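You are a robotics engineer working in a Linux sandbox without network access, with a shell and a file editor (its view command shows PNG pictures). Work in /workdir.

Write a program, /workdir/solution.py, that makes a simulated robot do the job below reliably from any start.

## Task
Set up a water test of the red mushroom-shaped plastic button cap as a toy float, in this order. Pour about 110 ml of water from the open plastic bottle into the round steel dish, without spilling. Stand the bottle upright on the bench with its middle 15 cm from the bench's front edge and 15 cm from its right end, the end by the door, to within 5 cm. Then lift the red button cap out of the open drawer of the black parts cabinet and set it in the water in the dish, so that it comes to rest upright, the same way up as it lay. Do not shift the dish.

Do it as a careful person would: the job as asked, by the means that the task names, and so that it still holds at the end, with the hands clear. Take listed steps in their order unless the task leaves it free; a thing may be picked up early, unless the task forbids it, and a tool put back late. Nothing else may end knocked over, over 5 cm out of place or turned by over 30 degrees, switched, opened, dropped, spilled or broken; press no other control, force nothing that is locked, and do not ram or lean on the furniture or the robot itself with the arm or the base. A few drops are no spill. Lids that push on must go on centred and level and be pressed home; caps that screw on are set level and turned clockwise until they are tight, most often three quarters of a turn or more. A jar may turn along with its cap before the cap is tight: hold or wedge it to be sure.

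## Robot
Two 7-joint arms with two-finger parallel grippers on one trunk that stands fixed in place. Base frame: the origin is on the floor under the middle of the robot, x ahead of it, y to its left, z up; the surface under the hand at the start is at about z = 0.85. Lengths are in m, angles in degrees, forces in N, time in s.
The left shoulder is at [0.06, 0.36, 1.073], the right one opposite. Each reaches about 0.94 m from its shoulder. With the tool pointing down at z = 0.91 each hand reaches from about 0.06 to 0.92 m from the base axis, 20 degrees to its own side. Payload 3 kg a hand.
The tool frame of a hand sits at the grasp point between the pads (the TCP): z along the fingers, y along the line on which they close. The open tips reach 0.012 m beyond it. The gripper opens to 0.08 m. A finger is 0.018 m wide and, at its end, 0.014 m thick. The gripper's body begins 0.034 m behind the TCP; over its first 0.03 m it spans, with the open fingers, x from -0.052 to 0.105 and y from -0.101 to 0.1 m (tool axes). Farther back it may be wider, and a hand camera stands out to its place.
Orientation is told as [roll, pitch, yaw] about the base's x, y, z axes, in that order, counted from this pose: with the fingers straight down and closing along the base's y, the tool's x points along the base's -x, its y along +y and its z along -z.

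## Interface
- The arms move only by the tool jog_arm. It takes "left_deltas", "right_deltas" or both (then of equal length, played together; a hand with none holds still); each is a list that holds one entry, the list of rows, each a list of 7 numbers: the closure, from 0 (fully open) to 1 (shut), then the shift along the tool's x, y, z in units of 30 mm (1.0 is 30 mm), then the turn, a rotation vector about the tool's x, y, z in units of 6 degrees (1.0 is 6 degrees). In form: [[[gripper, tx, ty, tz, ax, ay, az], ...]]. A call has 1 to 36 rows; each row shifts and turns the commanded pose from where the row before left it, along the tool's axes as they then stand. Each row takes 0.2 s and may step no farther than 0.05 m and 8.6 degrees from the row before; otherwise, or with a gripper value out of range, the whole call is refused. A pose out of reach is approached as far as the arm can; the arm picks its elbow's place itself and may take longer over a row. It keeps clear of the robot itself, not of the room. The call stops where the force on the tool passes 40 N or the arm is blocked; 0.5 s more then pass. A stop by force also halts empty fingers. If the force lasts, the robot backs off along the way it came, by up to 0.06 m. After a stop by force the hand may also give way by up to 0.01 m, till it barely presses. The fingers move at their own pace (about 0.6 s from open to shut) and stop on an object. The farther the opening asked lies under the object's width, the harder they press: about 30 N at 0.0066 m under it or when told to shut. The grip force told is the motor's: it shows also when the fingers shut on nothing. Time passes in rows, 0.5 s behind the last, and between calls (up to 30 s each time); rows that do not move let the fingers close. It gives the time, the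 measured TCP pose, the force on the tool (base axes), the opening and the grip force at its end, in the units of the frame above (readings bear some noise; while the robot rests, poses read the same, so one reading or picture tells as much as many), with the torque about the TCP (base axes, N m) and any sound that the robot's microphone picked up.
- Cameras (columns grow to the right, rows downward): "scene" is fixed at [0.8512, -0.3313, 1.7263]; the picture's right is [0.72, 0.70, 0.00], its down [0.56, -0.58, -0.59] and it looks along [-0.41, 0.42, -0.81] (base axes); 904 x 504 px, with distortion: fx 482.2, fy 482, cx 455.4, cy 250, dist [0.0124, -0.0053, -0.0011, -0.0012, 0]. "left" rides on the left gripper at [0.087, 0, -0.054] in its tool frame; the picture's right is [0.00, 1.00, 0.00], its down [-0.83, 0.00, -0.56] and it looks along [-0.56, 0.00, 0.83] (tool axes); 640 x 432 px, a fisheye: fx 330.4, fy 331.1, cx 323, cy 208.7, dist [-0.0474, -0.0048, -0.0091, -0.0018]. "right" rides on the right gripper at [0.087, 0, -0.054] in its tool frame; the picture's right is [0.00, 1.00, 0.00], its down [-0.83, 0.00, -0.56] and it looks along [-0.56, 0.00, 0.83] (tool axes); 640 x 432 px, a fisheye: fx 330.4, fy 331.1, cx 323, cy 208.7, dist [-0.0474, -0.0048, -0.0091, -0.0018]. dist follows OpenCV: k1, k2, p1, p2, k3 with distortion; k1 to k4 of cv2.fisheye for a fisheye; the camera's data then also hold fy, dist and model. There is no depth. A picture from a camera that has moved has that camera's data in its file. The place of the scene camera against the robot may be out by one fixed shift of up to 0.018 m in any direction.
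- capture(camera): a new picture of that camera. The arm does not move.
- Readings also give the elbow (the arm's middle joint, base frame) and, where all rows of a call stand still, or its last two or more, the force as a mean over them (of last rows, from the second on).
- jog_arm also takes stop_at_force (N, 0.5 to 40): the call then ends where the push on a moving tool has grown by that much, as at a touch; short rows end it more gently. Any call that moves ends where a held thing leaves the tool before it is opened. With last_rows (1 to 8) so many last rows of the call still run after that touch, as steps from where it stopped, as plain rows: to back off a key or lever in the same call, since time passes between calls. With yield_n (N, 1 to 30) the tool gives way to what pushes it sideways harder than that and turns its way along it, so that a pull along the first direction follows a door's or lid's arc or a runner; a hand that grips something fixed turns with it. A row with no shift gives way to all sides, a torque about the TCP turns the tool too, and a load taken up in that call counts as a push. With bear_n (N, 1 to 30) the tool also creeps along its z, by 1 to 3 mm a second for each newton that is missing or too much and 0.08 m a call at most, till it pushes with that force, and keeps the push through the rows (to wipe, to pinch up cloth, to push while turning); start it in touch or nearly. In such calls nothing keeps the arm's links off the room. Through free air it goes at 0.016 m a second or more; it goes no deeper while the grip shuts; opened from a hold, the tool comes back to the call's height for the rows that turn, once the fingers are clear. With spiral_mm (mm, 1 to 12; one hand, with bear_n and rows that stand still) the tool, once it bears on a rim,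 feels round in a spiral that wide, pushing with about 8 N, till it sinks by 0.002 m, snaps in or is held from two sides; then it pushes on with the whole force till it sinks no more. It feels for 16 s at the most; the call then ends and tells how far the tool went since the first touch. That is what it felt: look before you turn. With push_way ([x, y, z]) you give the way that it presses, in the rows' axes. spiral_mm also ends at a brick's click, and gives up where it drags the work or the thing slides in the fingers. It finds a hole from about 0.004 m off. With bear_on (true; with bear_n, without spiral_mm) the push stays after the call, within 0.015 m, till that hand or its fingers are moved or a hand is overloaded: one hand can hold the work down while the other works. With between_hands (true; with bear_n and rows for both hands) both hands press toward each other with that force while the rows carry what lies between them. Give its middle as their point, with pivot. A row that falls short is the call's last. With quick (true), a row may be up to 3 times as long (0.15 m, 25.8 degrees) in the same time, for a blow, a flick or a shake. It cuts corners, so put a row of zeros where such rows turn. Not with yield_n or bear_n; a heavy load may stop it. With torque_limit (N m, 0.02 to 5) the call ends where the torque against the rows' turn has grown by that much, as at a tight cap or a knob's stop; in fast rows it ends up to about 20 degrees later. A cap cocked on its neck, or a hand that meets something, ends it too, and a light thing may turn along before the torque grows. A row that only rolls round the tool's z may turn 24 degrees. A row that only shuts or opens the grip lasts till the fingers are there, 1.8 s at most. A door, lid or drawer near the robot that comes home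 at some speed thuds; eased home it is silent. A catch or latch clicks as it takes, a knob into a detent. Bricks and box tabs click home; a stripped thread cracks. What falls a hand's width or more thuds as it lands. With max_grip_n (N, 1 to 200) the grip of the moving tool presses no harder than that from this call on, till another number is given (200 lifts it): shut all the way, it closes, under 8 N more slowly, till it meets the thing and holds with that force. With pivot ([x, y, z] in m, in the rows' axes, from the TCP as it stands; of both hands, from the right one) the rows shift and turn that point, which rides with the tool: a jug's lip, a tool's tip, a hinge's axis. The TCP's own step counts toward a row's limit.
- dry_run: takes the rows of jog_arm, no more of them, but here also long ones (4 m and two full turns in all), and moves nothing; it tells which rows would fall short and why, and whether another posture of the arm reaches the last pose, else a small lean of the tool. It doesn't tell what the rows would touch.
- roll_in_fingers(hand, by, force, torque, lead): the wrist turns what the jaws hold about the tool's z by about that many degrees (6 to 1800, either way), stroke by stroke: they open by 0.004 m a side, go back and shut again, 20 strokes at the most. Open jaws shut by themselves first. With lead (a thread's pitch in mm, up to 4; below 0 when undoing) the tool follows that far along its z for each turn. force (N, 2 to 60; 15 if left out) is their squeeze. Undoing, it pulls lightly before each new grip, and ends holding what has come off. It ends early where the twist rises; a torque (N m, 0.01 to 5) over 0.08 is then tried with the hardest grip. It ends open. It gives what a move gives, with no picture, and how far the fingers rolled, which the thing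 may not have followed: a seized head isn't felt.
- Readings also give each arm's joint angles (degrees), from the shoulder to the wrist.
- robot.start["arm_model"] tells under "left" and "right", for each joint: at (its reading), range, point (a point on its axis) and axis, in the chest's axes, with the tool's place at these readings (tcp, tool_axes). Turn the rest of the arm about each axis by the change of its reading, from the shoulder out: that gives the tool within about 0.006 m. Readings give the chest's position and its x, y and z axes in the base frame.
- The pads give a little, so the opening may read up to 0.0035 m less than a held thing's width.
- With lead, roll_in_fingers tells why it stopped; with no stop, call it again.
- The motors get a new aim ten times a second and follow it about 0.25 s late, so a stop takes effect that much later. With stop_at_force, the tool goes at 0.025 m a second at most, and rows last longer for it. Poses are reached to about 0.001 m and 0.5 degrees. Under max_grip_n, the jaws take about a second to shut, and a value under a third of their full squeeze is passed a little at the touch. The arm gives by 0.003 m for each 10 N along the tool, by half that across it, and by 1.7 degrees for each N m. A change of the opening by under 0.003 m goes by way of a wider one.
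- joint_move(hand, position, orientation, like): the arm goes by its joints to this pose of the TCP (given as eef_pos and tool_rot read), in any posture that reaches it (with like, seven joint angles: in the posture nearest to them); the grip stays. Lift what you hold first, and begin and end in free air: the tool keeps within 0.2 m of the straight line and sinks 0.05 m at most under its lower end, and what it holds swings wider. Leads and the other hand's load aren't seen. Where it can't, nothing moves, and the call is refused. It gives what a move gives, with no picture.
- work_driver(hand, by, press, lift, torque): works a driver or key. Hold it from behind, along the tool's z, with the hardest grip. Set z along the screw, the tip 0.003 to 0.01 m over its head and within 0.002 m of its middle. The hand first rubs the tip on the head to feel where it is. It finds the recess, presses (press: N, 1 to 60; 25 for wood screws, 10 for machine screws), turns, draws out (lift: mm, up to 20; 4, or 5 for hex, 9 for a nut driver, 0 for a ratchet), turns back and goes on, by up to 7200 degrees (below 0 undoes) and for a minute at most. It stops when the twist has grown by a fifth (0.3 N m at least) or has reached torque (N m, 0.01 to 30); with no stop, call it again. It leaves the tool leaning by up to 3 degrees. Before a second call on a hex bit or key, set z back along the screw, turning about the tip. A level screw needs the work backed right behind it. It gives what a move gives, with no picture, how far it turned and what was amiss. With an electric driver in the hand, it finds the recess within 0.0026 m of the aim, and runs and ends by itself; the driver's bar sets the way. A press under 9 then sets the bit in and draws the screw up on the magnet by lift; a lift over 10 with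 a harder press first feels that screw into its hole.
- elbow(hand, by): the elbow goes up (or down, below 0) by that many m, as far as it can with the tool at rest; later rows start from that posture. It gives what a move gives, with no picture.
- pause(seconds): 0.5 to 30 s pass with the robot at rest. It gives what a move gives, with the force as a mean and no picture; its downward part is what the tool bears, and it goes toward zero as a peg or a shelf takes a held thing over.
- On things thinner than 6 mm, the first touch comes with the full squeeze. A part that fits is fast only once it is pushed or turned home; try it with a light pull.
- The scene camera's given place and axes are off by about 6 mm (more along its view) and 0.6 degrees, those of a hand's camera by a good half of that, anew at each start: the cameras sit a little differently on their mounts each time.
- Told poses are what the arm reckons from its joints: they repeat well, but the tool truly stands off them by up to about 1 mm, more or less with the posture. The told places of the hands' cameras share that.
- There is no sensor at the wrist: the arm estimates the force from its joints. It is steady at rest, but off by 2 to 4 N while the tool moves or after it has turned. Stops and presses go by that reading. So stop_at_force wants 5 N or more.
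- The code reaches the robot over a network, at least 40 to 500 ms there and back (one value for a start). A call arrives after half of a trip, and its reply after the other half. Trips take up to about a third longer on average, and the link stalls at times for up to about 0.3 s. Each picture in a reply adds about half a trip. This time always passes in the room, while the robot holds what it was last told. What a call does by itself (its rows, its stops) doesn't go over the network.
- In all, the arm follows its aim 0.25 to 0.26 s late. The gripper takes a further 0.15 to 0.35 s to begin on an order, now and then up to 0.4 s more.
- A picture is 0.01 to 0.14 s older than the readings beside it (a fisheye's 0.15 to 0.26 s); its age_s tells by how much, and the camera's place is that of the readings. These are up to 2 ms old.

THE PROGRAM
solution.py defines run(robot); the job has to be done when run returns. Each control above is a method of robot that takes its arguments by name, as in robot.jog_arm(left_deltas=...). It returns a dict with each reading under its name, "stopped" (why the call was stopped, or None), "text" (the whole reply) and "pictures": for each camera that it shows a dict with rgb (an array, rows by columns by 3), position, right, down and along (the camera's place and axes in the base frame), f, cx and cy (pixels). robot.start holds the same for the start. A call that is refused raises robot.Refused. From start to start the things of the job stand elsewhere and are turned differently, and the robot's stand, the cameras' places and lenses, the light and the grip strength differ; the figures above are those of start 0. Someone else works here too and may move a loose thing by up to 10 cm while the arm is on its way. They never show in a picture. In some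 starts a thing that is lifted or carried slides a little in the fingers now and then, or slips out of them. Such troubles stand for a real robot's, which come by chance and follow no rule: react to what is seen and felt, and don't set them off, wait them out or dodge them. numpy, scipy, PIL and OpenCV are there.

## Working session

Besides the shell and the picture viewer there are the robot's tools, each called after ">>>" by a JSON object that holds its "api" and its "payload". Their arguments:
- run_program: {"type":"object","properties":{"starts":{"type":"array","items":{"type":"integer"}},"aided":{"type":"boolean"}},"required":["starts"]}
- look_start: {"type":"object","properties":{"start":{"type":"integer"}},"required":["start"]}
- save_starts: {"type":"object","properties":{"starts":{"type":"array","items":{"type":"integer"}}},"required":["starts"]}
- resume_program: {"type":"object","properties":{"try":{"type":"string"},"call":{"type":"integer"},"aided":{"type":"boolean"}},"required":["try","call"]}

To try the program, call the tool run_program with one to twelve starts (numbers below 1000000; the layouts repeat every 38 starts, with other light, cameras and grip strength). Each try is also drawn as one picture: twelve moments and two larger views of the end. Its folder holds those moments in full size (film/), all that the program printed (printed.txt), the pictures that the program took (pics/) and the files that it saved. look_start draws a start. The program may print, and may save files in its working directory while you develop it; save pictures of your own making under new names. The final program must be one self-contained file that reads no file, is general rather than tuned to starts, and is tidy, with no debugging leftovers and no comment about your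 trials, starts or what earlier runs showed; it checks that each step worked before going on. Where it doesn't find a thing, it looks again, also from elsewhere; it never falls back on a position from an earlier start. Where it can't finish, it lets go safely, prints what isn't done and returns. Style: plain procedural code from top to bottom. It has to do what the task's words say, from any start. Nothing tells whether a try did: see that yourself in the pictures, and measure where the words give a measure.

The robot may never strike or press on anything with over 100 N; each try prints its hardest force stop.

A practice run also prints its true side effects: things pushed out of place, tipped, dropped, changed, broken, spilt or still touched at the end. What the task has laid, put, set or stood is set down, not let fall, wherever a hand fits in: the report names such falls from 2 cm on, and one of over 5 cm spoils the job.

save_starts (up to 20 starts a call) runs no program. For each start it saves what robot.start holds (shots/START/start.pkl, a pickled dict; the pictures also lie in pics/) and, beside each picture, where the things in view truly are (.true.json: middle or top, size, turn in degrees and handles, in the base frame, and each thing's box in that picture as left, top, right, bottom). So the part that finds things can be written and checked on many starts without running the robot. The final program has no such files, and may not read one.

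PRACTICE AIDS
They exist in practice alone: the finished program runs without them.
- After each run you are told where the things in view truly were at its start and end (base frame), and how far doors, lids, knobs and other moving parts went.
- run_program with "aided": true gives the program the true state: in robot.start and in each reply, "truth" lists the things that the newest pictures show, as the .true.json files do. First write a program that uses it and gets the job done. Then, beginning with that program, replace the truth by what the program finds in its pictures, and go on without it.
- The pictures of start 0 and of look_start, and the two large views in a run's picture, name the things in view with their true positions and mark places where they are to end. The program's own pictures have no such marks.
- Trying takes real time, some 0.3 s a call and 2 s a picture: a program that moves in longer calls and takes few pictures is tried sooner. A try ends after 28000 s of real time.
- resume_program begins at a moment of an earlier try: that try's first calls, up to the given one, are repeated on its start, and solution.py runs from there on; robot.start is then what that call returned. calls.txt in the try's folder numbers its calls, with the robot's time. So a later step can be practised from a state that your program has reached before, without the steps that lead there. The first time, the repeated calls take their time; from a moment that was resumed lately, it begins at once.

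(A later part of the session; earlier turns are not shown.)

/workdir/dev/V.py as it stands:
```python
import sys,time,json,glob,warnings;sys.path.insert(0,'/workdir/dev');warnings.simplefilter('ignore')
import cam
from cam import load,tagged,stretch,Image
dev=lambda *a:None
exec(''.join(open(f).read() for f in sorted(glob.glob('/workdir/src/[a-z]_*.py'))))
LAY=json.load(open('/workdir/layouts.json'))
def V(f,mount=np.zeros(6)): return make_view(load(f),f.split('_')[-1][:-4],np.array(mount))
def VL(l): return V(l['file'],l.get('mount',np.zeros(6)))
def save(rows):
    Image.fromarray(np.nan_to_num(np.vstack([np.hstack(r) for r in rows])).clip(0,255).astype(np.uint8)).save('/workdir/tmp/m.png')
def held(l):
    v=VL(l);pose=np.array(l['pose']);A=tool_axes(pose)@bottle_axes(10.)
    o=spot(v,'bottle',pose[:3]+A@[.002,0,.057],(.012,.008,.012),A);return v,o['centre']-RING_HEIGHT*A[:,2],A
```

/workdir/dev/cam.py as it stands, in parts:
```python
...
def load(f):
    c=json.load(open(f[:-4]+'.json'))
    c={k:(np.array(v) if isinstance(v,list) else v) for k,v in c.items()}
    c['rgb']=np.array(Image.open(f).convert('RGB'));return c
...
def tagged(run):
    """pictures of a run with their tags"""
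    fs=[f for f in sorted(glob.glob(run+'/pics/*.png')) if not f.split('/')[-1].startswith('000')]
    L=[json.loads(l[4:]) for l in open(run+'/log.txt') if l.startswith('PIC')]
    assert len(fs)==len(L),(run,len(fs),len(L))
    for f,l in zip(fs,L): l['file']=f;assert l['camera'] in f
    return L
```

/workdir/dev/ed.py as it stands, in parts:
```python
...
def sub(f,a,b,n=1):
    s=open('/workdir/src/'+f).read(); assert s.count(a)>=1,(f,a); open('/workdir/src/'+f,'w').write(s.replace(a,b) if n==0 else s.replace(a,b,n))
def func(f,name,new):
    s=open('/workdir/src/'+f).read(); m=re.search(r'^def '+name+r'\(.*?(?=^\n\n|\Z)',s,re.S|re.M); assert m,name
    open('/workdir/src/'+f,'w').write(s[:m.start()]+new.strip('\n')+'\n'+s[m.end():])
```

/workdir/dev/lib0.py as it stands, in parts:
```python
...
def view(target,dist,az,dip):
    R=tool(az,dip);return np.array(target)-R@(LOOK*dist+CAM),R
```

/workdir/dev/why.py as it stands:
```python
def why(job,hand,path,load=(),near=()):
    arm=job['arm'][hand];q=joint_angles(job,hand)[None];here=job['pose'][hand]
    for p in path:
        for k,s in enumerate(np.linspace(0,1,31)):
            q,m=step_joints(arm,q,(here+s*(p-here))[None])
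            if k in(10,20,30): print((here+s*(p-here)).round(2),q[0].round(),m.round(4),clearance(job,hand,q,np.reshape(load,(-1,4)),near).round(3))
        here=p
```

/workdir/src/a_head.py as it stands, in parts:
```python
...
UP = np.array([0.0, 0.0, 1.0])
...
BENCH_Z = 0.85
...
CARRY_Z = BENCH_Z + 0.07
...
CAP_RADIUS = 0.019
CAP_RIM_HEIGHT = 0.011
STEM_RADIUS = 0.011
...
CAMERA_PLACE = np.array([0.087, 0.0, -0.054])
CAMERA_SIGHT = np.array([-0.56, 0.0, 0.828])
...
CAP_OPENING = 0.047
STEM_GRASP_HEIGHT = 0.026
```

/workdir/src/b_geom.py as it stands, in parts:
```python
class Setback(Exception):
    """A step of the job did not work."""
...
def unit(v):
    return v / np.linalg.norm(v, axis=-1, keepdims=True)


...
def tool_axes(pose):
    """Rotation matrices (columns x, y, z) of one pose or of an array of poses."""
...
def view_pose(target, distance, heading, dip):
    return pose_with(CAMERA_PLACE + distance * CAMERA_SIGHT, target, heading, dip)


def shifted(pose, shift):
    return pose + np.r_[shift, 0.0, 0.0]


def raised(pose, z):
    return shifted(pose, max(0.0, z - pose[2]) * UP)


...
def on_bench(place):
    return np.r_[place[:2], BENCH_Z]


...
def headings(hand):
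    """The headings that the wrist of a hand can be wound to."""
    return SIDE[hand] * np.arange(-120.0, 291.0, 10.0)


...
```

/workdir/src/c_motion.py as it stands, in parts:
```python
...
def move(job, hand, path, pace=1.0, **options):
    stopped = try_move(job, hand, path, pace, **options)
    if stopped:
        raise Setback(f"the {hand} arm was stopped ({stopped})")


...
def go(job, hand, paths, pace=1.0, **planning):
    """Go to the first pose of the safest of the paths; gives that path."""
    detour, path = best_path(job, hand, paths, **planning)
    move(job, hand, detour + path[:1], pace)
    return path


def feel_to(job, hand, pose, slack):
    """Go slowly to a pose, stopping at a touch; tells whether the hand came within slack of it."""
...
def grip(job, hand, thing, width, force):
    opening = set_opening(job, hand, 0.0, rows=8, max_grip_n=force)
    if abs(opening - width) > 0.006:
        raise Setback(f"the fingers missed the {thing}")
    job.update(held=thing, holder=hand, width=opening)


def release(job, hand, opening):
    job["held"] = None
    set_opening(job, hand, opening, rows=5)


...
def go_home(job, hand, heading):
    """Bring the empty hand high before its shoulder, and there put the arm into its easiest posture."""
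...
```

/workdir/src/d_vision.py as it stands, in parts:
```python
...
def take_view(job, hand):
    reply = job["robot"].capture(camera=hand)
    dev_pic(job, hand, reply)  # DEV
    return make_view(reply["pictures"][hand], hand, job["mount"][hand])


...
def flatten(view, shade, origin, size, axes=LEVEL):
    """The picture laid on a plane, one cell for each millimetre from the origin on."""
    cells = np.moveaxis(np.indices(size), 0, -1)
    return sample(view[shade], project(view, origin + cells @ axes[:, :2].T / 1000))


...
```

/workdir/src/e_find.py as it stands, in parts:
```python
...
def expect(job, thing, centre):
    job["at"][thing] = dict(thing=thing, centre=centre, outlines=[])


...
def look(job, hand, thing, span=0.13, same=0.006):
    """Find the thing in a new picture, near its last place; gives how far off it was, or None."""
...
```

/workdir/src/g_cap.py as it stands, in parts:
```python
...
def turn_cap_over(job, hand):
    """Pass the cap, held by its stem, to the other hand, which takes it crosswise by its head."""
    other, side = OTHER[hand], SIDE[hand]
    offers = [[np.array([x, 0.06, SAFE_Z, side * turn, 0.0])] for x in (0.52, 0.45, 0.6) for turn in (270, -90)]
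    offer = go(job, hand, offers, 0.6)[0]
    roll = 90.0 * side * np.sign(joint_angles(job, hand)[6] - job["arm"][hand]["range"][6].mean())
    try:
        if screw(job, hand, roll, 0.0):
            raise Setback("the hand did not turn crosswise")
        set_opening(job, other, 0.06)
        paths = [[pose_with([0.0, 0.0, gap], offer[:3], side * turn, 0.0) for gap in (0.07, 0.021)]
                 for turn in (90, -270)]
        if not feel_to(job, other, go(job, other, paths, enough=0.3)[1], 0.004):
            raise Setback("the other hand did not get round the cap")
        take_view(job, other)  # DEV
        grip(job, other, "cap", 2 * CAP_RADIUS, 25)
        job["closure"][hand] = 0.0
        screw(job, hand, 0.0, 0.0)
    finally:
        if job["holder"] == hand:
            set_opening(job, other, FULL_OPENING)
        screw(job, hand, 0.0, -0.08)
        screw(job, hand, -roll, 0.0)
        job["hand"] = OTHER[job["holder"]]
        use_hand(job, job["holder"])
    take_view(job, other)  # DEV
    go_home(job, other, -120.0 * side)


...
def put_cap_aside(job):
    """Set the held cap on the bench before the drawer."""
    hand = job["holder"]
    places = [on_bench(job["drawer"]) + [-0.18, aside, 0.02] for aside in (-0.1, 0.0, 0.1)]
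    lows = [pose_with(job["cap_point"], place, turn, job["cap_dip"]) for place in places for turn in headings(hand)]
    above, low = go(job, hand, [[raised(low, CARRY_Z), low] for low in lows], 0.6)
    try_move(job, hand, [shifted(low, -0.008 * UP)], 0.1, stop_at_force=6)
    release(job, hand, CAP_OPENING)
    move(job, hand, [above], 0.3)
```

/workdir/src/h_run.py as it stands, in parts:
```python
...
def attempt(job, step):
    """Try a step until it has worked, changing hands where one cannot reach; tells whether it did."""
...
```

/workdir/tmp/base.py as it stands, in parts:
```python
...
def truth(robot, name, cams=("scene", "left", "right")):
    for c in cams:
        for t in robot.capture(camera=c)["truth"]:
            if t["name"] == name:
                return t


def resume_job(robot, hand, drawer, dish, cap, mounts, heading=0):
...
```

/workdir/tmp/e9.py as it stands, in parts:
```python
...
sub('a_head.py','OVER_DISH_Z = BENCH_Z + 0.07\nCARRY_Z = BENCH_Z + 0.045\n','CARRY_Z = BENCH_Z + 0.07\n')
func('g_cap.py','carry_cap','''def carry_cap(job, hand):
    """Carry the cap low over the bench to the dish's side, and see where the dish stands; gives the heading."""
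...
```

View /workdir/tmp/m.png

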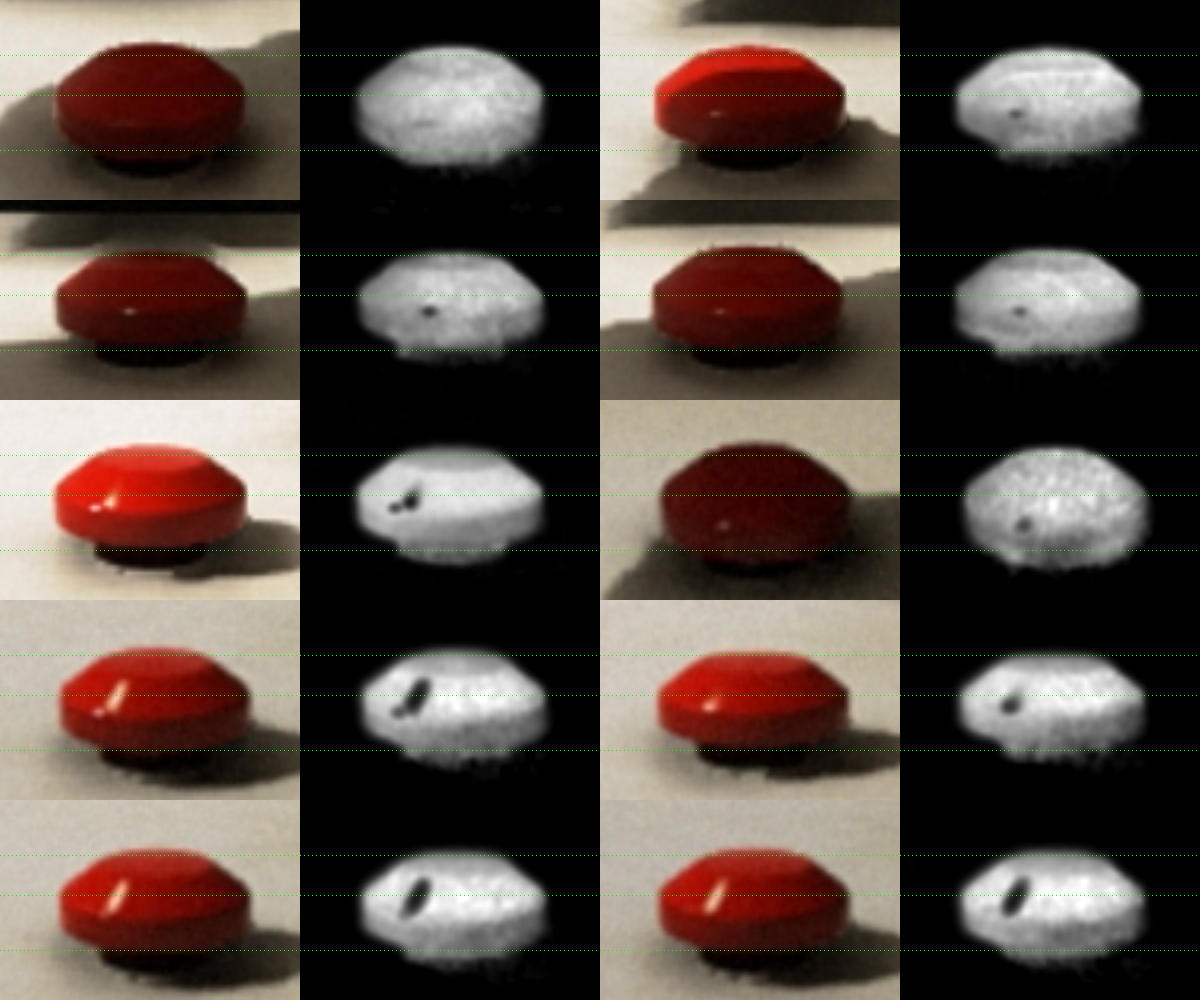

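```bash
cd /workdir && cat dev/fake.py dev/ed.py tmp/why.py; python3 - <<'E'
import json
L=json.load(open('layouts.json'))
for k,v in (L.items() if isinstance(L,dict) else enumerate(L)): print(k,v)
E
nproc
```

```text
import sys,pickle,copy
exec(open('/workdir/dev/V.py').read())
np.set_printoptions(precision=3,suppress=True,linewidth=200)
class Fake:
    class Refused(Exception): pass
    def __init__(s,n):
        s.start=pickle.load(open(f'/workdir/shots/{n}/start.pkl','rb'));s.start.pop('pictures',None)
        s.arm={h:arm_model(s.start,h) for h in HANDS};s.r=dict(s.start,stopped=None);s.t=0
        s.q={h:np.array(s.start[h+'_joint angles'],float)[None] for h in HANDS}
    def ik(s,h,tcp,axes):
        global tool_axes
        old=tool_axes;tool_axes=lambda p:axes[None]
        s.q[h],m,f=step_joints(s.arm[h],s.q[h],np.r_[tcp,0,0][None]);tool_axes=old
    def rep(s,h):
        tcp,tool,_,_=forward(s.arm[h],s.q[h]);s.r=dict(s.r)
        s.r[h+'_eef_pos']=tcp[0];s.r[h+'_tool_rot']=Rotation.from_matrix(tool[0]@np.diag([-1.,1,-1])).as_euler('xyz',degrees=True);s.r[h+'_joint angles']=s.q[h][0]
        return s.r
    def jog_arm(s,**k):
        h='left' if 'left_deltas' in k else 'right';rows=np.array(k[h+'_deltas'][0])
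        if not(len(rows)<=36 and np.linalg.norm(rows[:,1:4],axis=1).max()*.03<=.05 and np.linalg.norm(rows[:,4:],axis=1).max()*6<=8.6): raise s.Refused('refused')
        tcp,axes,_,_=forward(s.arm[h],s.q[h]);tcp,axes=tcp[0],axes[0]
        fr=[];f=sys._getframe(1)
        while f: fr.append(f.f_code.co_name);f=f.f_back
        who=[n for n in fr if n not in('jog','try_move','move','go','feel_to','tip','set_opening','reach')][0]
        for r in rows:
            tcp=tcp+axes@r[1:4]*.03;axes=axes@Rotation.from_rotvec(r[4:]*6,degrees=True).as_matrix();s.ik(h,tcp,axes);s.t+=.2
            ig=[t for t,d in(('bottle',.075),('dish',.13)) if t in JOB['at'] and apart(tcp,JOB['at'][t]['centre'])<d and who in('take_bottle','put_bottle','grip','release','tip_bottle','lower_cap','take_from_bench','back_off')]
            if JOB['drawer'] is not None and apart(tcp,JOB['drawer'])<.14 and who in('take_from_drawer','grip'): ig+=['drawer','cabinet']
            c=clearance(JOB,h,s.q[h],np.reshape(bottle_balls(JOB) if JOB['held']=='bottle' else (),(-1,4)),ig)[0]
            sl=np.minimum(s.q[h]-s.arm[h]['range'][:,0],s.arm[h]['range'][:,1]-s.q[h])[0]
            if c<ST['c'][0]: ST['c']=(round(c,3),who)
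            if sl.min()<ST['sl'][0]: ST['sl']=(round(sl.min()),int(sl.argmin())+1,who)
        s.r=dict(s.r);s.t+=.9
        s.r[h+'_opening']=max(.08*(1-rows[-1,0]),s.width(h,tcp))
        return s.rep(h)
    def width(s,h,tcp):
        if JOB['held'] and JOB['holder']==h: return JOB['width']
        if JOB['held']: return .037
        return .056 if JOB['pose'][h][4]<25 else .021 if TRUE.get('flip') else .037
    def joint_move(s,hand,position,orientation,like):
        s.q[hand]=np.array(like)[None]
        for i in range(5): s.ik(hand,np.array(position),Rotation.from_euler('xyz',orientation,degrees=True).as_matrix()@np.diag([-1.,1,-1]))
        return s.rep(hand)
    def pause(s,seconds): s.t+=seconds
def dev(*a):
    if VERB: print(*a)
    if a[0]=='  plan' and a[2]<ST['r'][0]: ST['r']=(a[2],sys._getframe(3).f_code.co_name)
def dev_jog(job,h,p):
    if VERB>1: print('   jog',h[0],job['pose'][h],joint_angles(job,h).round())
def take_view(job,hand): return None
def bench_edge(v,o,s,a): return (TRUE['cap'][0]-.597-o[0]) if a is LEVEL else (TRUE['cap'][1]-.341-o[1])
def guess_place(job,v,t): expect(job,t,TRUE[t].copy())
def look(job,hand,thing,span=.13,same=0):
    if MOVE.get(thing) is not None:
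        MOVE[thing][0]-=1
        if MOVE[thing][0]==0: TRUE[thing]=TRUE[thing]+MOVE[thing][1]
    if thing=='bottle' and sys._getframe(1).f_code.co_name=='put_bottle' or thing=='cap' and sys._getframe(1).f_code.co_name=='lower_cap': TRUE[thing]=job['at'][thing]['centre']
    off=apart(job['at'][thing]['centre'],TRUE[thing]);expect(job,thing,TRUE[thing].copy());return off
def see_held_bottle(job): return None,None,None
def search(*a): return 1,None
def measure_water(job): return 200. if job["water"][1]==235 else job["water"][0]+50
_att=attempt
def attempt(job,step):
    global JOB;JOB=job
    if step is float_cap and TRUE.get('fallen') is not None:
        job['cap_dip']=50;TRUE['cap']=TRUE['fallen'];expect(job,'cap',TRUE['cap'])
    return _att(job,step)
def one(a,verb=0):
    global TRUE,MOVE,ST,VERB,print
    n,mode,seed=a;VERB=verb;rng=np.random.default_rng(n*100+seed)
    TRUE={k:np.r_[v,BENCH_Z+CIRCLES[k]['height']] for k,v in LAY[str(n)].items()};MOVE={};ST=dict(c=(9,),sl=(99,),r=(9,))
    corner=TRUE['cap']-[.597,.341,0];goal=corner+.15
    if mode in('bottle','dish'):
        while 1:
            d=compass(rng.uniform(0,360))*rng.uniform(.05,.1);p=TRUE[mode]+d
            if (p-corner)[:2].min()>.06 and apart(p,TRUE['dish' if mode=='bottle' else 'bottle'])>.1 and min(gap_to_box(p*[1,1,0]+.9*UP,*(TRUE['cap']+c)) for c in FURNITURE.values())>.05: break
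        MOVE[mode]=[rng.integers(1,4 if mode=='bottle' else 6),d]
    if mode in('fall','flip'):
        while 1:
            p=TRUE['cap']+(TRUE['dish']-TRUE['cap'])*rng.uniform(.1,.95)+rng.normal(0,.03,3);p[2]=.862
            if apart(p,TRUE['dish'])>.068 and apart(p,goal)>.05 and p[0]<TRUE['cap'][0]-.07: break
        TRUE['fallen']=p;TRUE['flip']=mode=='flip'
    import io,contextlib;b=io.StringIO();F=Fake(n)
    with contextlib.redirect_stdout(sys.stdout if verb else b): run(F)
    out=[l for l in b.getvalue().split('\n') if l and not l.startswith(('Poured','Done'))]
    return a,round(F.t),{k:(float(v[0]),*v[1:]) for k,v in ST.items()},out
if __name__=='__main__':
    if sys.argv[1]=='v': print(one((int(sys.argv[2]),sys.argv[3],int(sys.argv[4])),int(sys.argv[5])))
    else:
        import multiprocessing as mp
        R=mp.Pool().map(one,[(n,m,s) for m in sys.argv[1].split(',') for s in range(int(sys.argv[2])) for n in range(38)],1)
        for a,t,st,out in R:
            out=[o for o in out if 'not where it stood' not in o]
            if out or st['c'][0]<.008 or st['sl'][0]<6 or st['r'][0]<.4: print(a,t,*st.values(),sorted(set(out)),len(out))
        print(len(R),'runs, mean time',np.mean([r[1] for r in R]))
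import re
def sub(f,a,b,n=1):
    s=open('/workdir/src/'+f).read(); assert s.count(a)>=1,(f,a); open('/workdir/src/'+f,'w').write(s.replace(a,b) if n==0 else s.replace(a,b,n))
def func(f,name,new):
    s=open('/workdir/src/'+f).read(); m=re.search(r'^def '+name+r'\(.*?(?=^\n\n|\Z)',s,re.S|re.M); assert m,name
    open('/workdir/src/'+f,'w').write(s[:m.start()]+new.strip('\n')+'\n'+s[m.end():])
import sys
A=sys.argv[1:];__name__='x'
exec(open('/workdir/dev/fake.py').read())
_bp=best_path
def best_path(job,hand,paths,load=(),ignore=None,**k):
    try: return _bp(job,hand,paths,load,ignore,**k)
    except Setback:
        print('FAIL in',sys._getframe(2).f_code.co_name,{k:v['centre'] for k,v in job['at'].items()},job['pose'][hand],joint_angles(job,hand).round())
        arm=job['arm'][hand];P=np.array(paths);q=np.tile(joint_angles(job,hand),(len(P),1));here=np.tile(job['pose'][hand],(len(P),1));W=np.ones((len(P),P.shape[1],5));Q=[]
        for leg in range(P.shape[1]):
            way=P[:,leg]-here;near=[n for n,l in (ignore or {}).items() if leg-P.shape[1] in l]
            steps=int(max(np.abs(way[:,:3]).max()/.025,np.abs(way[:,3:]).max()/6))+1
            for s in np.arange(1,steps+1)/steps:
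                q,miss,fr=step_joints(arm,q,here+s*way);sl=np.minimum(q-arm['range'][:,0],arm['range'][:,1]-q).min(1)
                W[:,leg]=np.minimum(W[:,leg],np.array([(sl-2)/15,1.2-miss/.002,(140-abs(q[:,2]))/80,fr/.07,clearance(job,hand,q,np.reshape(load,(-1,4)),near)/.025]).T.clip(-3))
            here=P[:,leg];Q.append(q)
        np.set_printoptions(precision=2)
        for i in np.argsort(-W.min(2).mean(1))[:5]: print(P[i,0],W[i].min(1),W[i].argmin(1),Q[W[i].min(1).argmin()][i].round())
        sys.exit()
dev=lambda *a:None
one((int(A[0]),A[1],int(A[2])),1)
0 {'bottle': [0.744, -0.124], 'dish': [0.377, 0.228], 'cap': [0.877, 0.021]}
1 {'bottle': [0.353, -0.222], 'dish': [0.478, 0.315], 'cap': [0.827, -0.029]}
2 {'bottle': [0.452, -0.109], 'dish': [0.329, 0.126], 'cap': [0.827, 0.121]}
3 {'bottle': [0.662, -0.147], 'dish': [0.399, -0.052], 'cap': [0.827, 0.021]}
4 {'bottle': [0.709, -0.112], 'dish': [0.445, 0.373], 'cap': [0.877, 0.021]}
5 {'bottle': [0.321, -0.159], 'dish': [0.415, 0.044], 'cap': [0.877, -0.079]}
6 {'bottle': [0.385, -0.176], 'dish': [0.356, -0.035], 'cap': [0.877, 0.021]}
7 {'bottle': [0.608, 0.094], 'dish': [0.39, -0.05], 'cap': [0.877, -0.029]}
8 {'bottle': [0.654, -0.352], 'dish': [0.395, 0.064], 'cap': [0.877, -0.079]}
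9 {'bottle': [0.745, -0.093], 'dish': [0.373, -0.075], 'cap': [0.877, -0.079]}
10 {'bottle': [0.574, -0.052], 'dish': [0.418, -0.094], 'cap': [0.877, -0.079]}
11 {'bottle': [0.475, -0.158], 'dish': [0.45, 0.212], 'cap': [0.877, 0.021]}
12 {'bottle': [0.483, -0.086], 'dish': [0.34, 0.078], 'cap': [0.877, -0.029]}
13 {'bottle': [0.335, -0.102], 'dish': [0.457, 0.232], 'cap': [0.877, -0.029]}
14 {'bottle': [0.401, -0.232], 'dish': [0.318, 0.057], 'cap': [0.827, 0.021]}
15 {'bottle': [0.34, -0.154], 'dish': [0.453, 0.161], 'cap': [0.827, -0.079]}
16 {'bottle': [0.571, -0.073], 'dish': [0.472, 0.322], 'cap': [0.827, -0.029]}
17 {'bottle': [0.436, -0.312], 'dish': [0.355, 0.266], 'cap': [0.877, -0.029]}
18 {'bottle': [0.464, -0.178], 'dish': [0.456, 0.077], 'cap': [0.877, -0.029]}
19 {'bottle': [0.365, -0.288], 'dish': [0.352, 0.286], 'cap': [0.827, -0.029]}
20 {'bottle': [0.773, -0.088], 'dish': [0.428, 0.018], 'cap': [0.877, 0.021]}
21 {'bottle': [0.63, -0.224], 'dish': [0.475, 0.323], 'cap': [0.827, -0.029]}
22 {'bottle': [0.407, -0.062], 'dish': [0.401, 0.173], 'cap': [0.827, -0.029]}
23 {'bottle': [0.633, -0.046], 'dish': [0.381, 0.251], 'cap': [0.877, 0.021]}
24 {'bottle': [0.769, -0.106], 'dish': [0.429, 0.109], 'cap': [0.877, -0.029]}
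25 {'bottle': [0.673, 0.116], 'dish': [0.339, 0.148], 'cap': [0.877, 0.071]}
26 {'bottle': [0.732, 0.006], 'dish': [0.52, -0.029], 'cap': [0.877, 0.021]}
27 {'bottle': [0.668, -0.114], 'dish': [0.474, 0.259], 'cap': [0.877, -0.029]}
28 {'bottle': [0.681, -0.265], 'dish': [0.503, 0.172], 'cap': [0.877, -0.029]}
29 {'bottle': [0.596, -0.006], 'dish': [0.463, 0.019], 'cap': [0.877, -0.029]}
30 {'bottle': [0.437, -0.218], 'dish': [0.565, 0.156], 'cap': [0.927, -0.029]}
31 {'bottle': [0.645, -0.131], 'dish': [0.32, 0.102], 'cap': [0.827, 0.021]}
32 {'bottle': [0.489, -0.193], 'dish': [0.359, 0.111], 'cap': [0.877, -0.029]}
33 {'bottle': [0.359, -0.181], 'dish': [0.473, -0.004], 'cap': [0.877, -0.029]}
34 {'bottle': [0.43, -0.024], 'dish': [0.283, 0.188], 'cap': [0.777, -0.029]}
35 {'bottle': [0.311, -0.145], 'dish': [0.347, 0.274], 'cap': [0.827, -0.029]}
36 {'bottle': [0.282, -0.114], 'dish': [0.439, 0.241], 'cap': [0.827, -0.029]}
37 {'bottle': [0.551, 0.088], 'dish': [0.388, 0.193], 'cap': [0.877, -0.029]}
2
```

```bash
cd /workdir && cat > tmp/e11.py <<'E'
import sys;sys.path.insert(0,'/workdir/dev')
from ed import *
open('/workdir/src/d_vision.py','a').write('''

def shoulder_slope(view, centre):
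    """How steeply the top of the cap, seen from low beside it, falls off toward its rim."""
    ahead = unit((centre - view["place"]) * [1, 1, 0])
    axes = np.stack([np.cross(UP, ahead), -UP, ahead], 1)
    red = np.nan_to_num(flatten(view, "red", centre - axes @ [0.03, 0.016, 0.0], (61, 19), axes))
    heights = np.maximum.accumulate(np.clip(red / 0.6 - 0.2, 0, 1), axis=1).sum(1)
    if not 250 < heights.sum() < 550:
        raise Setback("the cap was not seen from its side")
    aside = np.arange(61) - np.average(np.arange(61), weights=heights)
    return (np.interp([-12.5, 12.5], aside, heights) - np.interp([-16.0, 16.0], aside, heights)).mean() / 3.5
''')
func('g_cap.py','take_from_bench','''
def lies_upright(job, hand):
    """Look at the fallen cap from its side: a dome slopes, where the underside of the head is flat."""
    cap = job["at"]["cap"]["centre"]
    sight = [[*(CAMERA_PLACE + distance * CAMERA_SIGHT), 0.005] for distance in (0.05, 0.1, 0.14, 0.18)]
    go(job, hand, [[view_pose(cap, 0.2, turn, 130.0)] for turn in headings(hand)], 0.6, load=sight, enough=0.45)
    slope = shoulder_slope(take_view(job, hand), cap)
    dev("SLOPE", slope)  # DEV
    return slope > 0.55


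def take_from_bench(job, hand):
    """Pick up the fallen cap by its rim, or by its stem if it lies upside down and the hand has room for that."""
    cap, upright = job["at"]["cap"]["centre"], lies_upright(job, hand)
    grasps = [(0.015, 90.0), (0.017, 70.0), (0.0175, 50.0)] + ([] if upright else [(STEM_GRASP_HEIGHT, 90.0)])
    lows = [np.r_[on_bench(cap) + height * UP, turn, dip] for height, dip in grasps for turn in headings(hand)]
    costs = np.repeat([0.0, 0.0, 0.0, -2.0][:len(grasps)], len(headings(hand)))
    above, low = go(job, hand, [[raised(low, CARRY_Z + 0.02), low] for low in lows], 0.6, costs=costs, enough=0.45)
    off = look(job, hand, "cap", 0.05, same=0.012)
    if off is None or off > 0.012:
        raise Setback("the cap is not where it lay")
    job["cap_point"], job["cap_dip"] = (cap - low[:3]) @ tool_axes(low), low[4]
    low = np.r_[job["at"]["cap"]["centre"][:2], low[2:]]
    move(job, hand, [shifted(low, 0.025 * UP)], 0.4)
    if not feel_to(job, hand, low, 0.002):
        raise Setback("the hand met something on its way to the cap")
    by_stem = np.isclose(low[2], BENCH_Z + STEM_GRASP_HEIGHT)
    grip(job, hand, "cap", 2 * (STEM_RADIUS if by_stem else CAP_RADIUS), 25)
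    move(job, hand, [raised(low, CARRY_Z)], 0.3)
    if not upright and not by_stem:
        put_cap_aside(job)
        raise Setback("the upturned cap had to be moved to a free place")
''')
sub('g_cap.py','''    release(job, hand, CAP_OPENING)
    move(job, hand, [above], 0.3)''','''    release(job, hand, CAP_OPENING)
    expect(job, "cap", on_bench(low) + CAP_RIM_HEIGHT * UP)
    move(job, hand, [above], 0.3)''')
sub('g_cap.py','''        job["closure"][hand] = 0.0
''','''        job["cap_point"], job["closure"][hand] = np.array([0.0, 0.0, 0.003]), 0.0
''')
E
python3 tmp/e11.py
cat > tmp/z2.py <<'E'
exec(open('/workdir/dev/V.py').read())
for run in sys.argv[1:]:
  for l in tagged(run):
    if l['tag'].startswith(('side_views','lies_up')):
      print(run,l['truth'].get('cap'),[round(float(shoulder_slope(VL(l),np.array(l['at']['cap'])+d)),2) for d in np.array([[0,0,0],[.002,.002,.002],[-.002,.001,-.002]])])
E
python3 tmp/z2.py runs/018_start67 runs/019_start14
cat tmp/base.py > tmp/x5.py; cat >> tmp/x5.py <<'E'


def run(robot):
    job = resume_job(robot, "right", (.877, -.029), (.463, .019), (.745, -.021), {"right"}, -230)
    job["mount"]["right"] = np.array([.0028, -.0009, .0045, .0035, 0, 0])
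    hand = "right"
    print(attempt(job, take_cap), job["width"], job["cap_dip"])
    put_cap_aside(job)
    for k in range(5):
        go_home(job, hand, -180)
        t = truth(robot, "mushroom button cap", ["right"])
        print(t)
        expect(job, "cap", np.r_[t["centre"][:2], .861])
        if t["tilt"] > 90:
            break
        c = np.r_[t["centre"][:2], .866]
        P = [[np.r_[c + .08 * UP, h, 28], np.r_[c, h, 28], np.r_[c + .06 * UP, h, 28]] for h in headings(hand)]
        p = go(job, hand, P, 0.6)
        feel_to(job, hand, p[1], .003)
        grip(job, hand, "cap", .038, 25)
        move(job, hand, p[2:], .4)
        go(job, hand, [[np.r_[.66, -.05, .92, h, 138]] for h in headings(hand)], .6)
        release(job, hand, CAP_OPENING)
    print(attempt(job, float_cap))
E
./mk tmp/x5.py; tail -3 runs/018_start67/calls.txt
```

```text
runs/018_start67 [0.745, -0.021, 0.859, 0] [0.78, 0.78, 0.78]
runs/018_start67 [0.745, -0.021, 0.859, 0] [0.79, 0.79, 0.81]
1253 solution.py
115 299.3 s capture
116 303.9 s jog_arm
117 304.0 s captureTraceback (most recent call last):
  File "/workdir/tmp/z2.py", line 5, in <module>
    print(run,l['truth'].get('cap'),[round(float(shoulder_slope(VL(l),np.array(l['at']['cap'])+d)),2) for d in np.array([[0,0,0],[.002,.002,.002],[-.002,.001,-.002]])])
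                                                 ~~~~~~~~~~~~~~^^^^^^^^^^^^^^^^^^^^^^^^^^^^^^^^^^
  File "<string>", line 640, in shoulder_slope
Setback: the cap was not seen from its side
```

```bash
cd /workdir && cat > tmp/z2.py <<'E'
exec(open('/workdir/dev/V.py').read())
np.set_printoptions(precision=1,suppress=True,linewidth=250)
for run in sys.argv[1:]:
  for l in tagged(run):
    if l['tag'].startswith(('side_views','lies_up')):
      view=VL(l);centre=np.array(l['at']['cap'])
      ahead = unit((centre - view["place"]) * [1, 1, 0])
      axes = np.stack([np.cross(UP, ahead), -UP, ahead], 1)
      red = np.nan_to_num(flatten(view, "red", centre - axes @ [0.03, 0.016, 0.0], (61, 19), axes))
      heights = np.maximum.accumulate(np.clip(red / 0.6 - 0.2, 0, 1), axis=1).sum(1)
      def S(d):
        try: return round(float(shoulder_slope(view,centre+d)),2)
        except Setback: return None
      print(run,l['truth'].get('cap'),round(heights.sum()),np.round([np.median(red[25:35,12:]),np.median(red[:5])],2).tolist(),[S(d) for d in np.array([[0,0,0],[.002,.002,.002],[-.002,.001,-.002]])],heights[9:22])
E
python3 tmp/z2.py runs/018_start67 runs/019_start14
```

```text
runs/018_start67 [0.745, -0.021, 0.859, 0] 367 [1.399999976158142, -0.009999999776482582] [0.78, 0.78, 0.78] [ 0.   0.   0.8  3.3  5.   5.9  6.7  7.4  8.1  8.9  9.7 10.5 11. ]
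runs/018_start67 [0.745, -0.021, 0.859, 0] 367 [1.440000057220459, -0.0] [0.79, 0.79, 0.81] [ 0.   0.   1.9  4.9  5.8  6.5  7.4  8.2  8.9  9.6 10.3 10.7 11.1]
runs/018_start67 [0.745, -0.021, 0.859, 0] 332 [1.340000033378601, -0.009999999776482582] [0.81, None, 0.82] [0.  0.  0.1 2.8 4.8 5.7 6.3 7.  8.  8.7 9.4 9.7 9.9]
runs/018_start67 [0.745, -0.021, 0.859, 0] 353 [1.4199999570846558, -0.009999999776482582] [0.79, 0.77, 0.78] [ 0.   0.   1.7  4.6  5.4  6.2  7.   7.8  8.6  9.4  9.9 10.4 10.7]
runs/018_start67 [0.745, -0.021, 0.859, 0] 371 [1.4900000095367432, 0.009999999776482582] [0.76, 0.76, 0.75] [ 0.   0.   1.8  5.1  6.1  6.9  7.5  8.4  9.2  9.9 10.4 10.8 11.2]
runs/019_start14 [0.563, 0.149, 0.859, 0] 349 [1.3799999952316284, -0.029999999329447746] [0.76, 0.78, 0.78] [ 0.   0.   0.   0.2  2.7  4.9  5.8  6.6  7.3  8.1  8.7  9.4 10.2]
runs/019_start14 [0.563, 0.149, 0.859, 0] 347 [1.5, -0.009999999776482582] [0.76, 0.77, 0.78] [ 0.   0.   0.   1.9  4.8  5.6  6.4  7.1  7.8  8.5  9.3  9.8 10.3]
runs/019_start14 [0.563, 0.149, 0.859, 0] 330 [1.5499999523162842, -0.0] [0.78, 0.77, 0.78] [ 0.   0.   0.3  3.1  4.7  5.5  6.3  7.1  7.8  8.5  9.2  9.6 10.1]
runs/019_start14 [0.563, 0.149, 0.859, 0] 339 [1.5299999713897705, -0.0] [0.76, 0.76, 0.76] [ 0.   0.   0.   1.9  4.6  5.4  6.2  6.9  7.6  8.4  9.1  9.5 10. ]
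runs/019_start14 [0.563, 0.149, 0.859, 0] 343 [1.5399999618530273, -0.009999999776482582] [0.79, 0.77, 0.76] [ 0.   0.   0.2  2.7  4.8  5.7  6.4  7.3  7.9  8.6  9.3  9.8 10.3]
```

```bash
cd /workdir && sed -i 's/if not 250 < heights.sum() < 550:/if not 150 < heights.sum() < 650:/' src/d_vision.py && ./mk tmp/x5.py
```

```text
1253 solution.py
```

>>> {"api": "resume_program", "payload": {"try": "018_start67", "call": 116, "aided": true}}

```text
start 67: the program crashed; ended at 366 s after 22 calls; force stops 0; side effects: none; picture: runs/020_start67/film.png
truly, at the start (base frame, m): distilled water bottle middle [0.596, -0.006, 0.929], turned -105.0 degrees; parts dish middle [0.463, 0.019, 0.867], turned -113.0 degrees; bench front strip top [0.41, 0.6, 0.85], turned -90.0 degrees; mushroom button cap middle [0.877, -0.029, 0.907], turned -90.0 degrees; lid middle [0.6, -0.23, 0.858], turned -90.0 degrees; sweep button middle [0.587, 0.508, 0.883], slid to -0.0 (shut 0.0, open 0.003); battery pack middle [0.641, 0.512, 0.896], turned -90.0 degrees; servo tester switch middle [0.587, 0.544, 0.882], turned to -12.0 degrees (shut -12.0, open 12.0)
truly, at the end (base frame, m): distilled water bottle middle [0.425, -0.224, 0.929], turned -106.0 degrees; parts dish middle [0.463, 0.019, 0.867], turned -113.0 degrees; bench front strip top [0.41, 0.6, 0.85], turned -90.0 degrees; mushroom button cap middle [0.695, -0.128, 0.859], turned -83.0 degrees; lid middle [0.6, -0.23, 0.858], turned -90.0 degrees; relay middle [0.96, -0.07, 1.11], turned -90.0 degrees; alcohol dispenser dish middle [0.6, 0.9, 0.95], slid to -0.0 (shut 0.0, open 0.007); servo angle dial middle [0.591, 0.588, 0.889], turned to -0.0 degrees (shut -90.0, open 90.0); project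 box middle [0.876, -0.034, 0.886], turned -90.0 degrees
truly, parts that move: sweep button slides from 0 (shut) to 3 (open) mm: -0 at the start, -0 to -0 on the way, -0 at the end; servo tester switch turns from -12 (shut) to 12 (open) degrees: -12 at the start, -12 to -12 on the way, -12 at the end; bottom-row far-right drawer slides from 0 (shut) to 118 (open) mm: 115.7 at the start, 115.7 to 115.7 on the way, 115.7 at the end; fifth-lowest-row far-right drawer slides from 0 (shut) to 118 (open) mm: 4 at the start, 4 to 4 on the way, 4 at the end; fifth-lowest-row seventh-from-left drawer slides from 0 (shut) to 118 (open) mm: 0 at the start, 0 to 0 on the way, 0 at the end; alcohol dispenser dish slides from 0 (shut) to 7 (open) mm: -0 at the start, -0 to -0 on the way, -0 at the end; servo angle dial turns from -90 (shut) to 90 (open) degrees: -0 at the start, -0 to -0 on the way, -0 at the end; fourth-lowest-row far-right drawer slides from 0 (shut) to 118 (open) mm: 0 at the start, 0 to 0 on the way, 0 at the end
True 0.0367 90.0
{'name': 'mushroom button cap', 'centre': [0.695, -0.128, 0.859], 'size': [0.038, 0.038, 0.019], 'yaw': -83.0, 'tilt': 0, 'foot_top_z': [0.85, 0.869]}
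Traceback (most recent call last):
  File "solution.py", line 1247, in run
    p = go(job, hand, P, 0.6)
  File "solution.py", line 385, in go
    detour, path = best_path(job, hand, paths, **planning)
                   ~~~~~~~~~^^^^^^^^^^^^^^^^^^^^^^^^^^^^^^
  File "solution.py", line 286, in best_path
    raise Setback(f"the {hand} arm has no safe way to go")
<run_path>.Setback: the right arm has no safe way to go
```

```bash
cd /workdir && ./lg runs/020_start67 | tail -32 | cut -c1-200; tail -2 runs/020_start67/calls.txt; cat tmp/base.py > tmp/x5.py; cat >> tmp/x5.py <<'E'


def run(robot):
    job = resume_job(robot, "right", (.877, -.029), (.463, .019), (.745, -.021), {"right"}, -180)
    job["mount"]["right"] = np.array([.0028, -.0009, .0045, .0035, 0, 0])
    hand = "right"
    for k in range(5):
        go_home(job, hand, -180)
        t = truth(robot, "mushroom button cap", ["right"])
        print(t)
        expect(job, "cap", np.r_[t["centre"][:2], .861])
        if t["tilt"] > 90:
            break
        c = np.r_[t["centre"][:2], .8675]
        P = [[np.r_[c + .08 * UP, h, 38], np.r_[c, h, 38], np.r_[c + .06 * UP, h, 38]] for h in headings(hand)]
        p = go(job, hand, P, 0.6)
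        feel_to(job, hand, p[1], .003)
        grip(job, hand, "cap", .038, 25)
        move(job, hand, p[2:], .4)
        go(job, hand, [[np.r_[.7, -.05, .935, h, 143]] for h in headings(hand)], .6)
        release(job, hand, CAP_OPENING)
    print(attempt(job, float_cap))
E
./mk tmp/x5.py
```

```text
 jog r 307.9 17 [0.58 -0.2 1.18 -220.1 90. ] err [-0.1 0.3 0.4 -0.1 0. ] q [50 -4 -32 107 -2 77 59] F [-3.5,-0.3,-0.2] o 0.08 0.1 
 jog r 314.0 1 [0.58 -0.2 1.18 -0.1 89.9 ] err [0. -0.1 0.1 -0.1 -0.1] q [27 -4 -10 107 0 77 -162] F [0.7,0.4,-0.5] o 0.08 0.0 
 jog r 315.3 3 [0.58 -0.2 1.18 -0.1 90. ] err [0. 0.3 0.1 -0. 0.1] q [27 -3 -10 106 -1 77 -162] F [0.8,1.4,-1.5] o 0.0581 0.1 
 plan right 1.0 0 [0.669 -0.021 1.036 -0. 45. ]
 jog r 318.3 10 [0.668 -0.021 1.036 -0.018 45.099] err [-0.3 0.3 0.3 -0. 0.1] q [39 17 -11 113 -60 20 -98] F [0.1,-0.6,2.0] o 0.0471 0.1 
PIC1 r look<find {b: [5,4,0],d: [0,0,0],c: [0,0,-1]}
 spot cap 1.0 ((1.0),([0.7485,-0.0215,0.8519]))
 spot cap 1.0 ((1.0),([0.7483,-0.0215,0.853 ]))
 look cap [0.7449 -0.0187 0.861 ] off 0.0019 mount [-0. -0. -0.1 0. -0. 0. ]
 plan right 1.0 0 [0.745 -0.11 0.93 -90. 130. ]
 jog r 324.3 21 [0.707 -0.065 0.983 -44.7 87.5 ] err [-0. 0.4 -0. 0.3 -0. ] q [24 33 1 85 -4 62 -109] F [1.5,1.4,-0.5] o 0.0471 0.1 
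 jog r 329.2 21 [0.745 -0.11 0.93 -90.192 129.8 ] err [0.1 -0.9 0.1 -0.2 -0.2] q [5 38 10 90 43 51 -105] F [1.8,0.7,0.0] o 0.0471 0.1 
PIC2 r lies_upright<take_from_bench {b: [5,4,0],d: [0,0,0],c: [0,2,-1]}
SLOPE 0.7917440478885533
 plan right 1.0 0 [0.745 -0.019 0.865 -200. 90. ]
 jog r 334.5 20 [0.745 -0.065 0.935 -145.166 109.8 ] err [0.2 -0.1 0.2 -0.1 -0.1] q [37 36 -16 95 24 33 -27] F [-0.8,0.3,-1.7] o 0.0471 0.0 
 jog r 339.2 20 [0.744 -0.018 0.94 -199.7 89.9 ] err [-0.8 0.2 -0.3 0.3 -0.1] q [44 52 -29 64 24 69 36] F [-4.8,-3.3,0.8] o 0.0471 0.1 
PIC3 r look<take_from_bench {b: [5,4,0],d: [0,0,0],c: [0,2,-1]}
 spot cap 1.0 ((0.92),([0.745 ,-0.0245,0.8639]))
 spot cap 1.0 ((0.92),([0.7451,-0.0246,0.8637]))
 look cap [0.7462 -0.022 0.8613] off 0.0065 mount [2.4 -1.1 0.5 0. 0.2 0. ]
 jog r 341.6 6 [0.746 -0.022 0.89 -200.2 90. ] err [-0.3 -0.3 -0.1 -0.2 0. ] q [43 55 -28 65 24 65 36] F [-3.3,-1.9,2.1] o 0.0471 0.0 
 jog r 343.3 4 [0.747 -0.022 0.865 -200.2 89.9 ] err [1.1 0.2 0.2 -0.2 -0.1] q [43 57 -26 65 25 63 36] F [-0.5,0.9,-1.7] o 0.0471 0.2 
 jog r 345.6 8 [0.747 -0.022 0.865 -200.3 90. ] err [-0.5 -0.1 -0.3 -0.1 0.1] q [43 57 -27 65 25 63 36] F [2.0,-1.4,-1.5] o 0.0367 23.5 
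 jog r 347.9 8 [0.746 -0.022 0.921 -199.9 90. ] err [0.1 0.3 0.6 0.1 0. ] q [44 53 -29 65 25 68 36] F [-0.3,0.0,-3.7] o 0.0367 23.6 
 plan right 1.0 0 [0.697 -0.129 0.874 -200. 90. ]
 jog r 351.0 8 [0.698 -0.129 0.92 -199.9 90.1 ] err [0.7 0.1 -0.1 0.1 0.1] q [48 37 -34 95 24 55 26] F [2.3,1.3,-2.6] o 0.0367 23.9 
 jog r 355.5 19 [0.697 -0.129 0.866 -199.9 90. ] err [0.1 0. -0.2 0.1 0. ] q [46 42 -31 96 26 50 24] F [-1.8,-2.4,1.1] o 0.0367 23.5 
 jog r 357.4 5 [0.697 -0.129 0.866 -199.9 90. ] err [0. 0. 0. 0. 0.] q [46 42 -31 96 26 50 24] F [-1.8,-2.8,1.2] o 0.0467 0.0 
 jog r 359.6 8 [0.697 -0.129 0.92 -199.9 90. ] err [-0.4 -0.2 -0.1 0.1 0. ] q [48 36 -33 96 23 55 26] F [-1.3,-1.8,-1.1] o 0.0467 0.1 
 jog r 363.3 15 [0.58 -0.2 1.18 -199.9 90.1 ] err [-0.1 0. -0.3 0. 0.1] q [57 -4 -38 107 -3 77 39] F [-0.5,-0.4,-1.2] o 0.0467 0.1 
 jog r 365.4 1 [0.58 -0.2 1.18 -180. 90.1 ] err [-0.2 -0.4 -0. 0. 0.1] q [20 -4 -2 107 0 77 17] F [-0.8,0.1,0.2] o 0.0467 0.2 
137 365.4 s joint_move
138 365.5 s capture
1251 solution.py
```

>>> {"api": "resume_program", "payload": {"try": "020_start67", "call": 137, "aided": true}}

```text
start 67: the program crashed; ended at 368 s after 3 calls; force stops 0; side effects: none; picture: runs/021_start67/film.png
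truly, at the start (base frame, m): distilled water bottle middle [0.596, -0.006, 0.929], turned -105.0 degrees; parts dish middle [0.463, 0.019, 0.867], turned -113.0 degrees; bench front strip top [0.41, 0.6, 0.85], turned -90.0 degrees; mushroom button cap middle [0.877, -0.029, 0.907], turned -90.0 degrees; lid middle [0.6, -0.23, 0.858], turned -90.0 degrees; sweep button middle [0.587, 0.508, 0.883], slid to -0.0 (shut 0.0, open 0.003); battery pack middle [0.641, 0.512, 0.896], turned -90.0 degrees; servo tester switch middle [0.587, 0.544, 0.882], turned to -12.0 degrees (shut -12.0, open 12.0)
truly, at the end (base frame, m): distilled water bottle middle [0.425, -0.224, 0.929], turned -106.0 degrees; parts dish middle [0.463, 0.019, 0.867], turned -113.0 degrees; bench front strip top [0.41, 0.6, 0.85], turned -90.0 degrees; mushroom button cap middle [0.695, -0.128, 0.859], turned -83.0 degrees; lid middle [0.6, -0.23, 0.858], turned -90.0 degrees; relay middle [0.96, -0.07, 1.11], turned -90.0 degrees; alcohol dispenser dish middle [0.6, 0.9, 0.95], slid to -0.0 (shut 0.0, open 0.007); servo angle dial middle [0.591, 0.588, 0.889], turned to -0.0 degrees (shut -90.0, open 90.0); project box middle [0.876, -0.034, 0.886], turned -90.0 degrees
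truly, parts that move: sweep button slides from 0 (shut) to 3 (open) mm: -0 at the start, -0 to -0 on the way, -0 at the end; servo tester switch turns from -12 (shut) to 12 (open) degrees: -12 at the start, -12 to -12 on the way, -12 at the end; bottom-row far-right drawer slides from 0 (shut) to 118 (open) mm: 115.7 at the start, 115.7 to 115.7 on the way, 115.7 at the end; alcohol dispenser dish slides from 0 (shut) to 7 (open) mm: -0 at the start, -0 to -0 on the way, -0 at the end; servo angle dial turns from -90 (shut) to 90 (open) degrees: -0 at the start, -0 to -0 on the way, -0 at the end; third-lowest-row far-right drawer slides from 0 (shut) to 118 (open) mm: 0 at the start, 0 to 0 on the way, 0 at the end; second-lowest-row far-right drawer slides from 0 (shut) to 118 (open) mm: 0 at the start, 0 to 0 on the way, 0 at the end
{'name': 'mushroom button cap', 'centre': [0.695, -0.128, 0.859], 'size': [0.038, 0.038, 0.019], 'yaw': -83.0, 'tilt': 0, 'foot_top_z': [0.85, 0.869]}
Traceback (most recent call last):
  File "solution.py", line 1245, in run
    p = go(job, hand, P, 0.6)
  File "solution.py", line 385, in go
    detour, path = best_path(job, hand, paths, **planning)
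                   ~~~~~~~~~^^^^^^^^^^^^^^^^^^^^^^^^^^^^^^
  File "solution.py", line 286, in best_path
    raise Setback(f"the {hand} arm has no safe way to go")
<run_path>.Setback: the right arm has no safe way to go
```

```bash
cd /workdir && cat runs/021_start67/log.txt | cut -c1-250; sed -n 1240,1251p solution.py
```

```text
  jog r 366.9 4 [   0.58    -0.2      1.181 -180.1     90.1  ] err [-0.3 -0.1  0.8 -0.1  0.1] q [ 18  -4  -1 106   0  77  17] F [-0.2, -0.3, -1.7] o 0.0796 0.1  
  jog r 367.8 1 [   0.58   -0.2     1.18 -180.1    90.  ] err [-0.1  0.2 -0.3 -0.1  0. ] q [ 18  -4  -1 107   0  77  17] F [-1.3, -0.8, -0.4] o 0.0796 0.0  
        expect(job, "cap", np.r_[t["centre"][:2], .861])
        if t["tilt"] > 90:
            break
        c = np.r_[t["centre"][:2], .8675]
        P = [[np.r_[c + .08 * UP, h, 38], np.r_[c, h, 38], np.r_[c + .06 * UP, h, 38]] for h in headings(hand)]
        p = go(job, hand, P, 0.6)
        feel_to(job, hand, p[1], .003)
        grip(job, hand, "cap", .038, 25)
        move(job, hand, p[2:], .4)
        go(job, hand, [[np.r_[.7, -.05, .935, h, 143]] for h in headings(hand)], .6)
        release(job, hand, CAP_OPENING)
    print(attempt(job, float_cap))
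```

```bash
cd /workdir && sed -i 's/h, 38\]/h, 44]/g; s/.935, h, 143/.94, h, 148/' tmp/x5.py && ./mk tmp/x5.py
```

```text
1251 solution.py
```

>>> {"api": "resume_program", "payload": {"try": "020_start67", "call": 137, "aided": true}}

```text
start 67: the program ran to its end; ended at 548 s after 60 calls; force stops 0; side effects: none; picture: runs/022_start67/film.png
truly, at the start (base frame, m): distilled water bottle middle [0.596, -0.006, 0.929], turned -105.0 degrees; parts dish middle [0.463, 0.019, 0.867], turned -113.0 degrees; bench front strip top [0.41, 0.6, 0.85], turned -90.0 degrees; mushroom button cap middle [0.877, -0.029, 0.907], turned -90.0 degrees; lid middle [0.6, -0.23, 0.858], turned -90.0 degrees; sweep button middle [0.587, 0.508, 0.883], slid to -0.0 (shut 0.0, open 0.003); battery pack middle [0.641, 0.512, 0.896], turned -90.0 degrees; servo tester switch middle [0.587, 0.544, 0.882], turned to -12.0 degrees (shut -12.0, open 12.0)
truly, at the end (base frame, m): distilled water bottle middle [0.425, -0.224, 0.929], turned -106.0 degrees; parts dish middle [0.463, 0.019, 0.867], turned -113.0 degrees; bench front strip top [0.41, 0.6, 0.85], turned -90.0 degrees; mushroom button cap middle [0.464, 0.019, 0.868], turned -117.0 degrees; lid middle [0.6, -0.23, 0.858], turned -90.0 degrees
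truly, parts that move: sweep button slides from 0 (shut) to 3 (open) mm: -0 at the start, -0 to -0 on the way, -0 at the end; servo tester switch turns from -12 (shut) to 12 (open) degrees: -12 at the start, -12 to -12 on the way, -12 at the end; alcohol dispenser dish slides from 0 (shut) to 7 (open) mm: -0 at the start, -0 to -0 on the way, -0 at the end; servo angle dial turns from -90 (shut) to 90 (open) degrees: -0 at the start, -0 to -0 on the way, -0 at the end; bottom-row far-right drawer slides from 0 (shut) to 118 (open) mm: 115.7 at the start, 115.7 to 115.7 on the way, 115.7 at the end; second-lowest-row far-right drawer slides from 0 (shut) to 118 (open) mm: 0 at the start, 0 to 0 on the way, 0 at the end; third-lowest-row far-right drawer slides from 0 (shut) to 118 (open) mm: 0 at the start, 0 to 0 on the way, 0 at the end; caps drawer slides from 0 (shut) to 118 (open) mm: 0 at the start, 0 to 0 on the way, 0 at the end
{'name': 'mushroom button cap', 'centre': [0.695, -0.128, 0.859], 'size': [0.038, 0.038, 0.019], 'yaw': -83.0, 'tilt': 0, 'foot_top_z': [0.85, 0.869]}
{'name': 'mushroom button cap', 'centre': [0.635, -0.051, 0.859], 'size': [0.038, 0.038, 0.019], 'yaw': -157.0, 'tilt': 180, 'foot_top_z': [0.85, 0.869]}
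True
```

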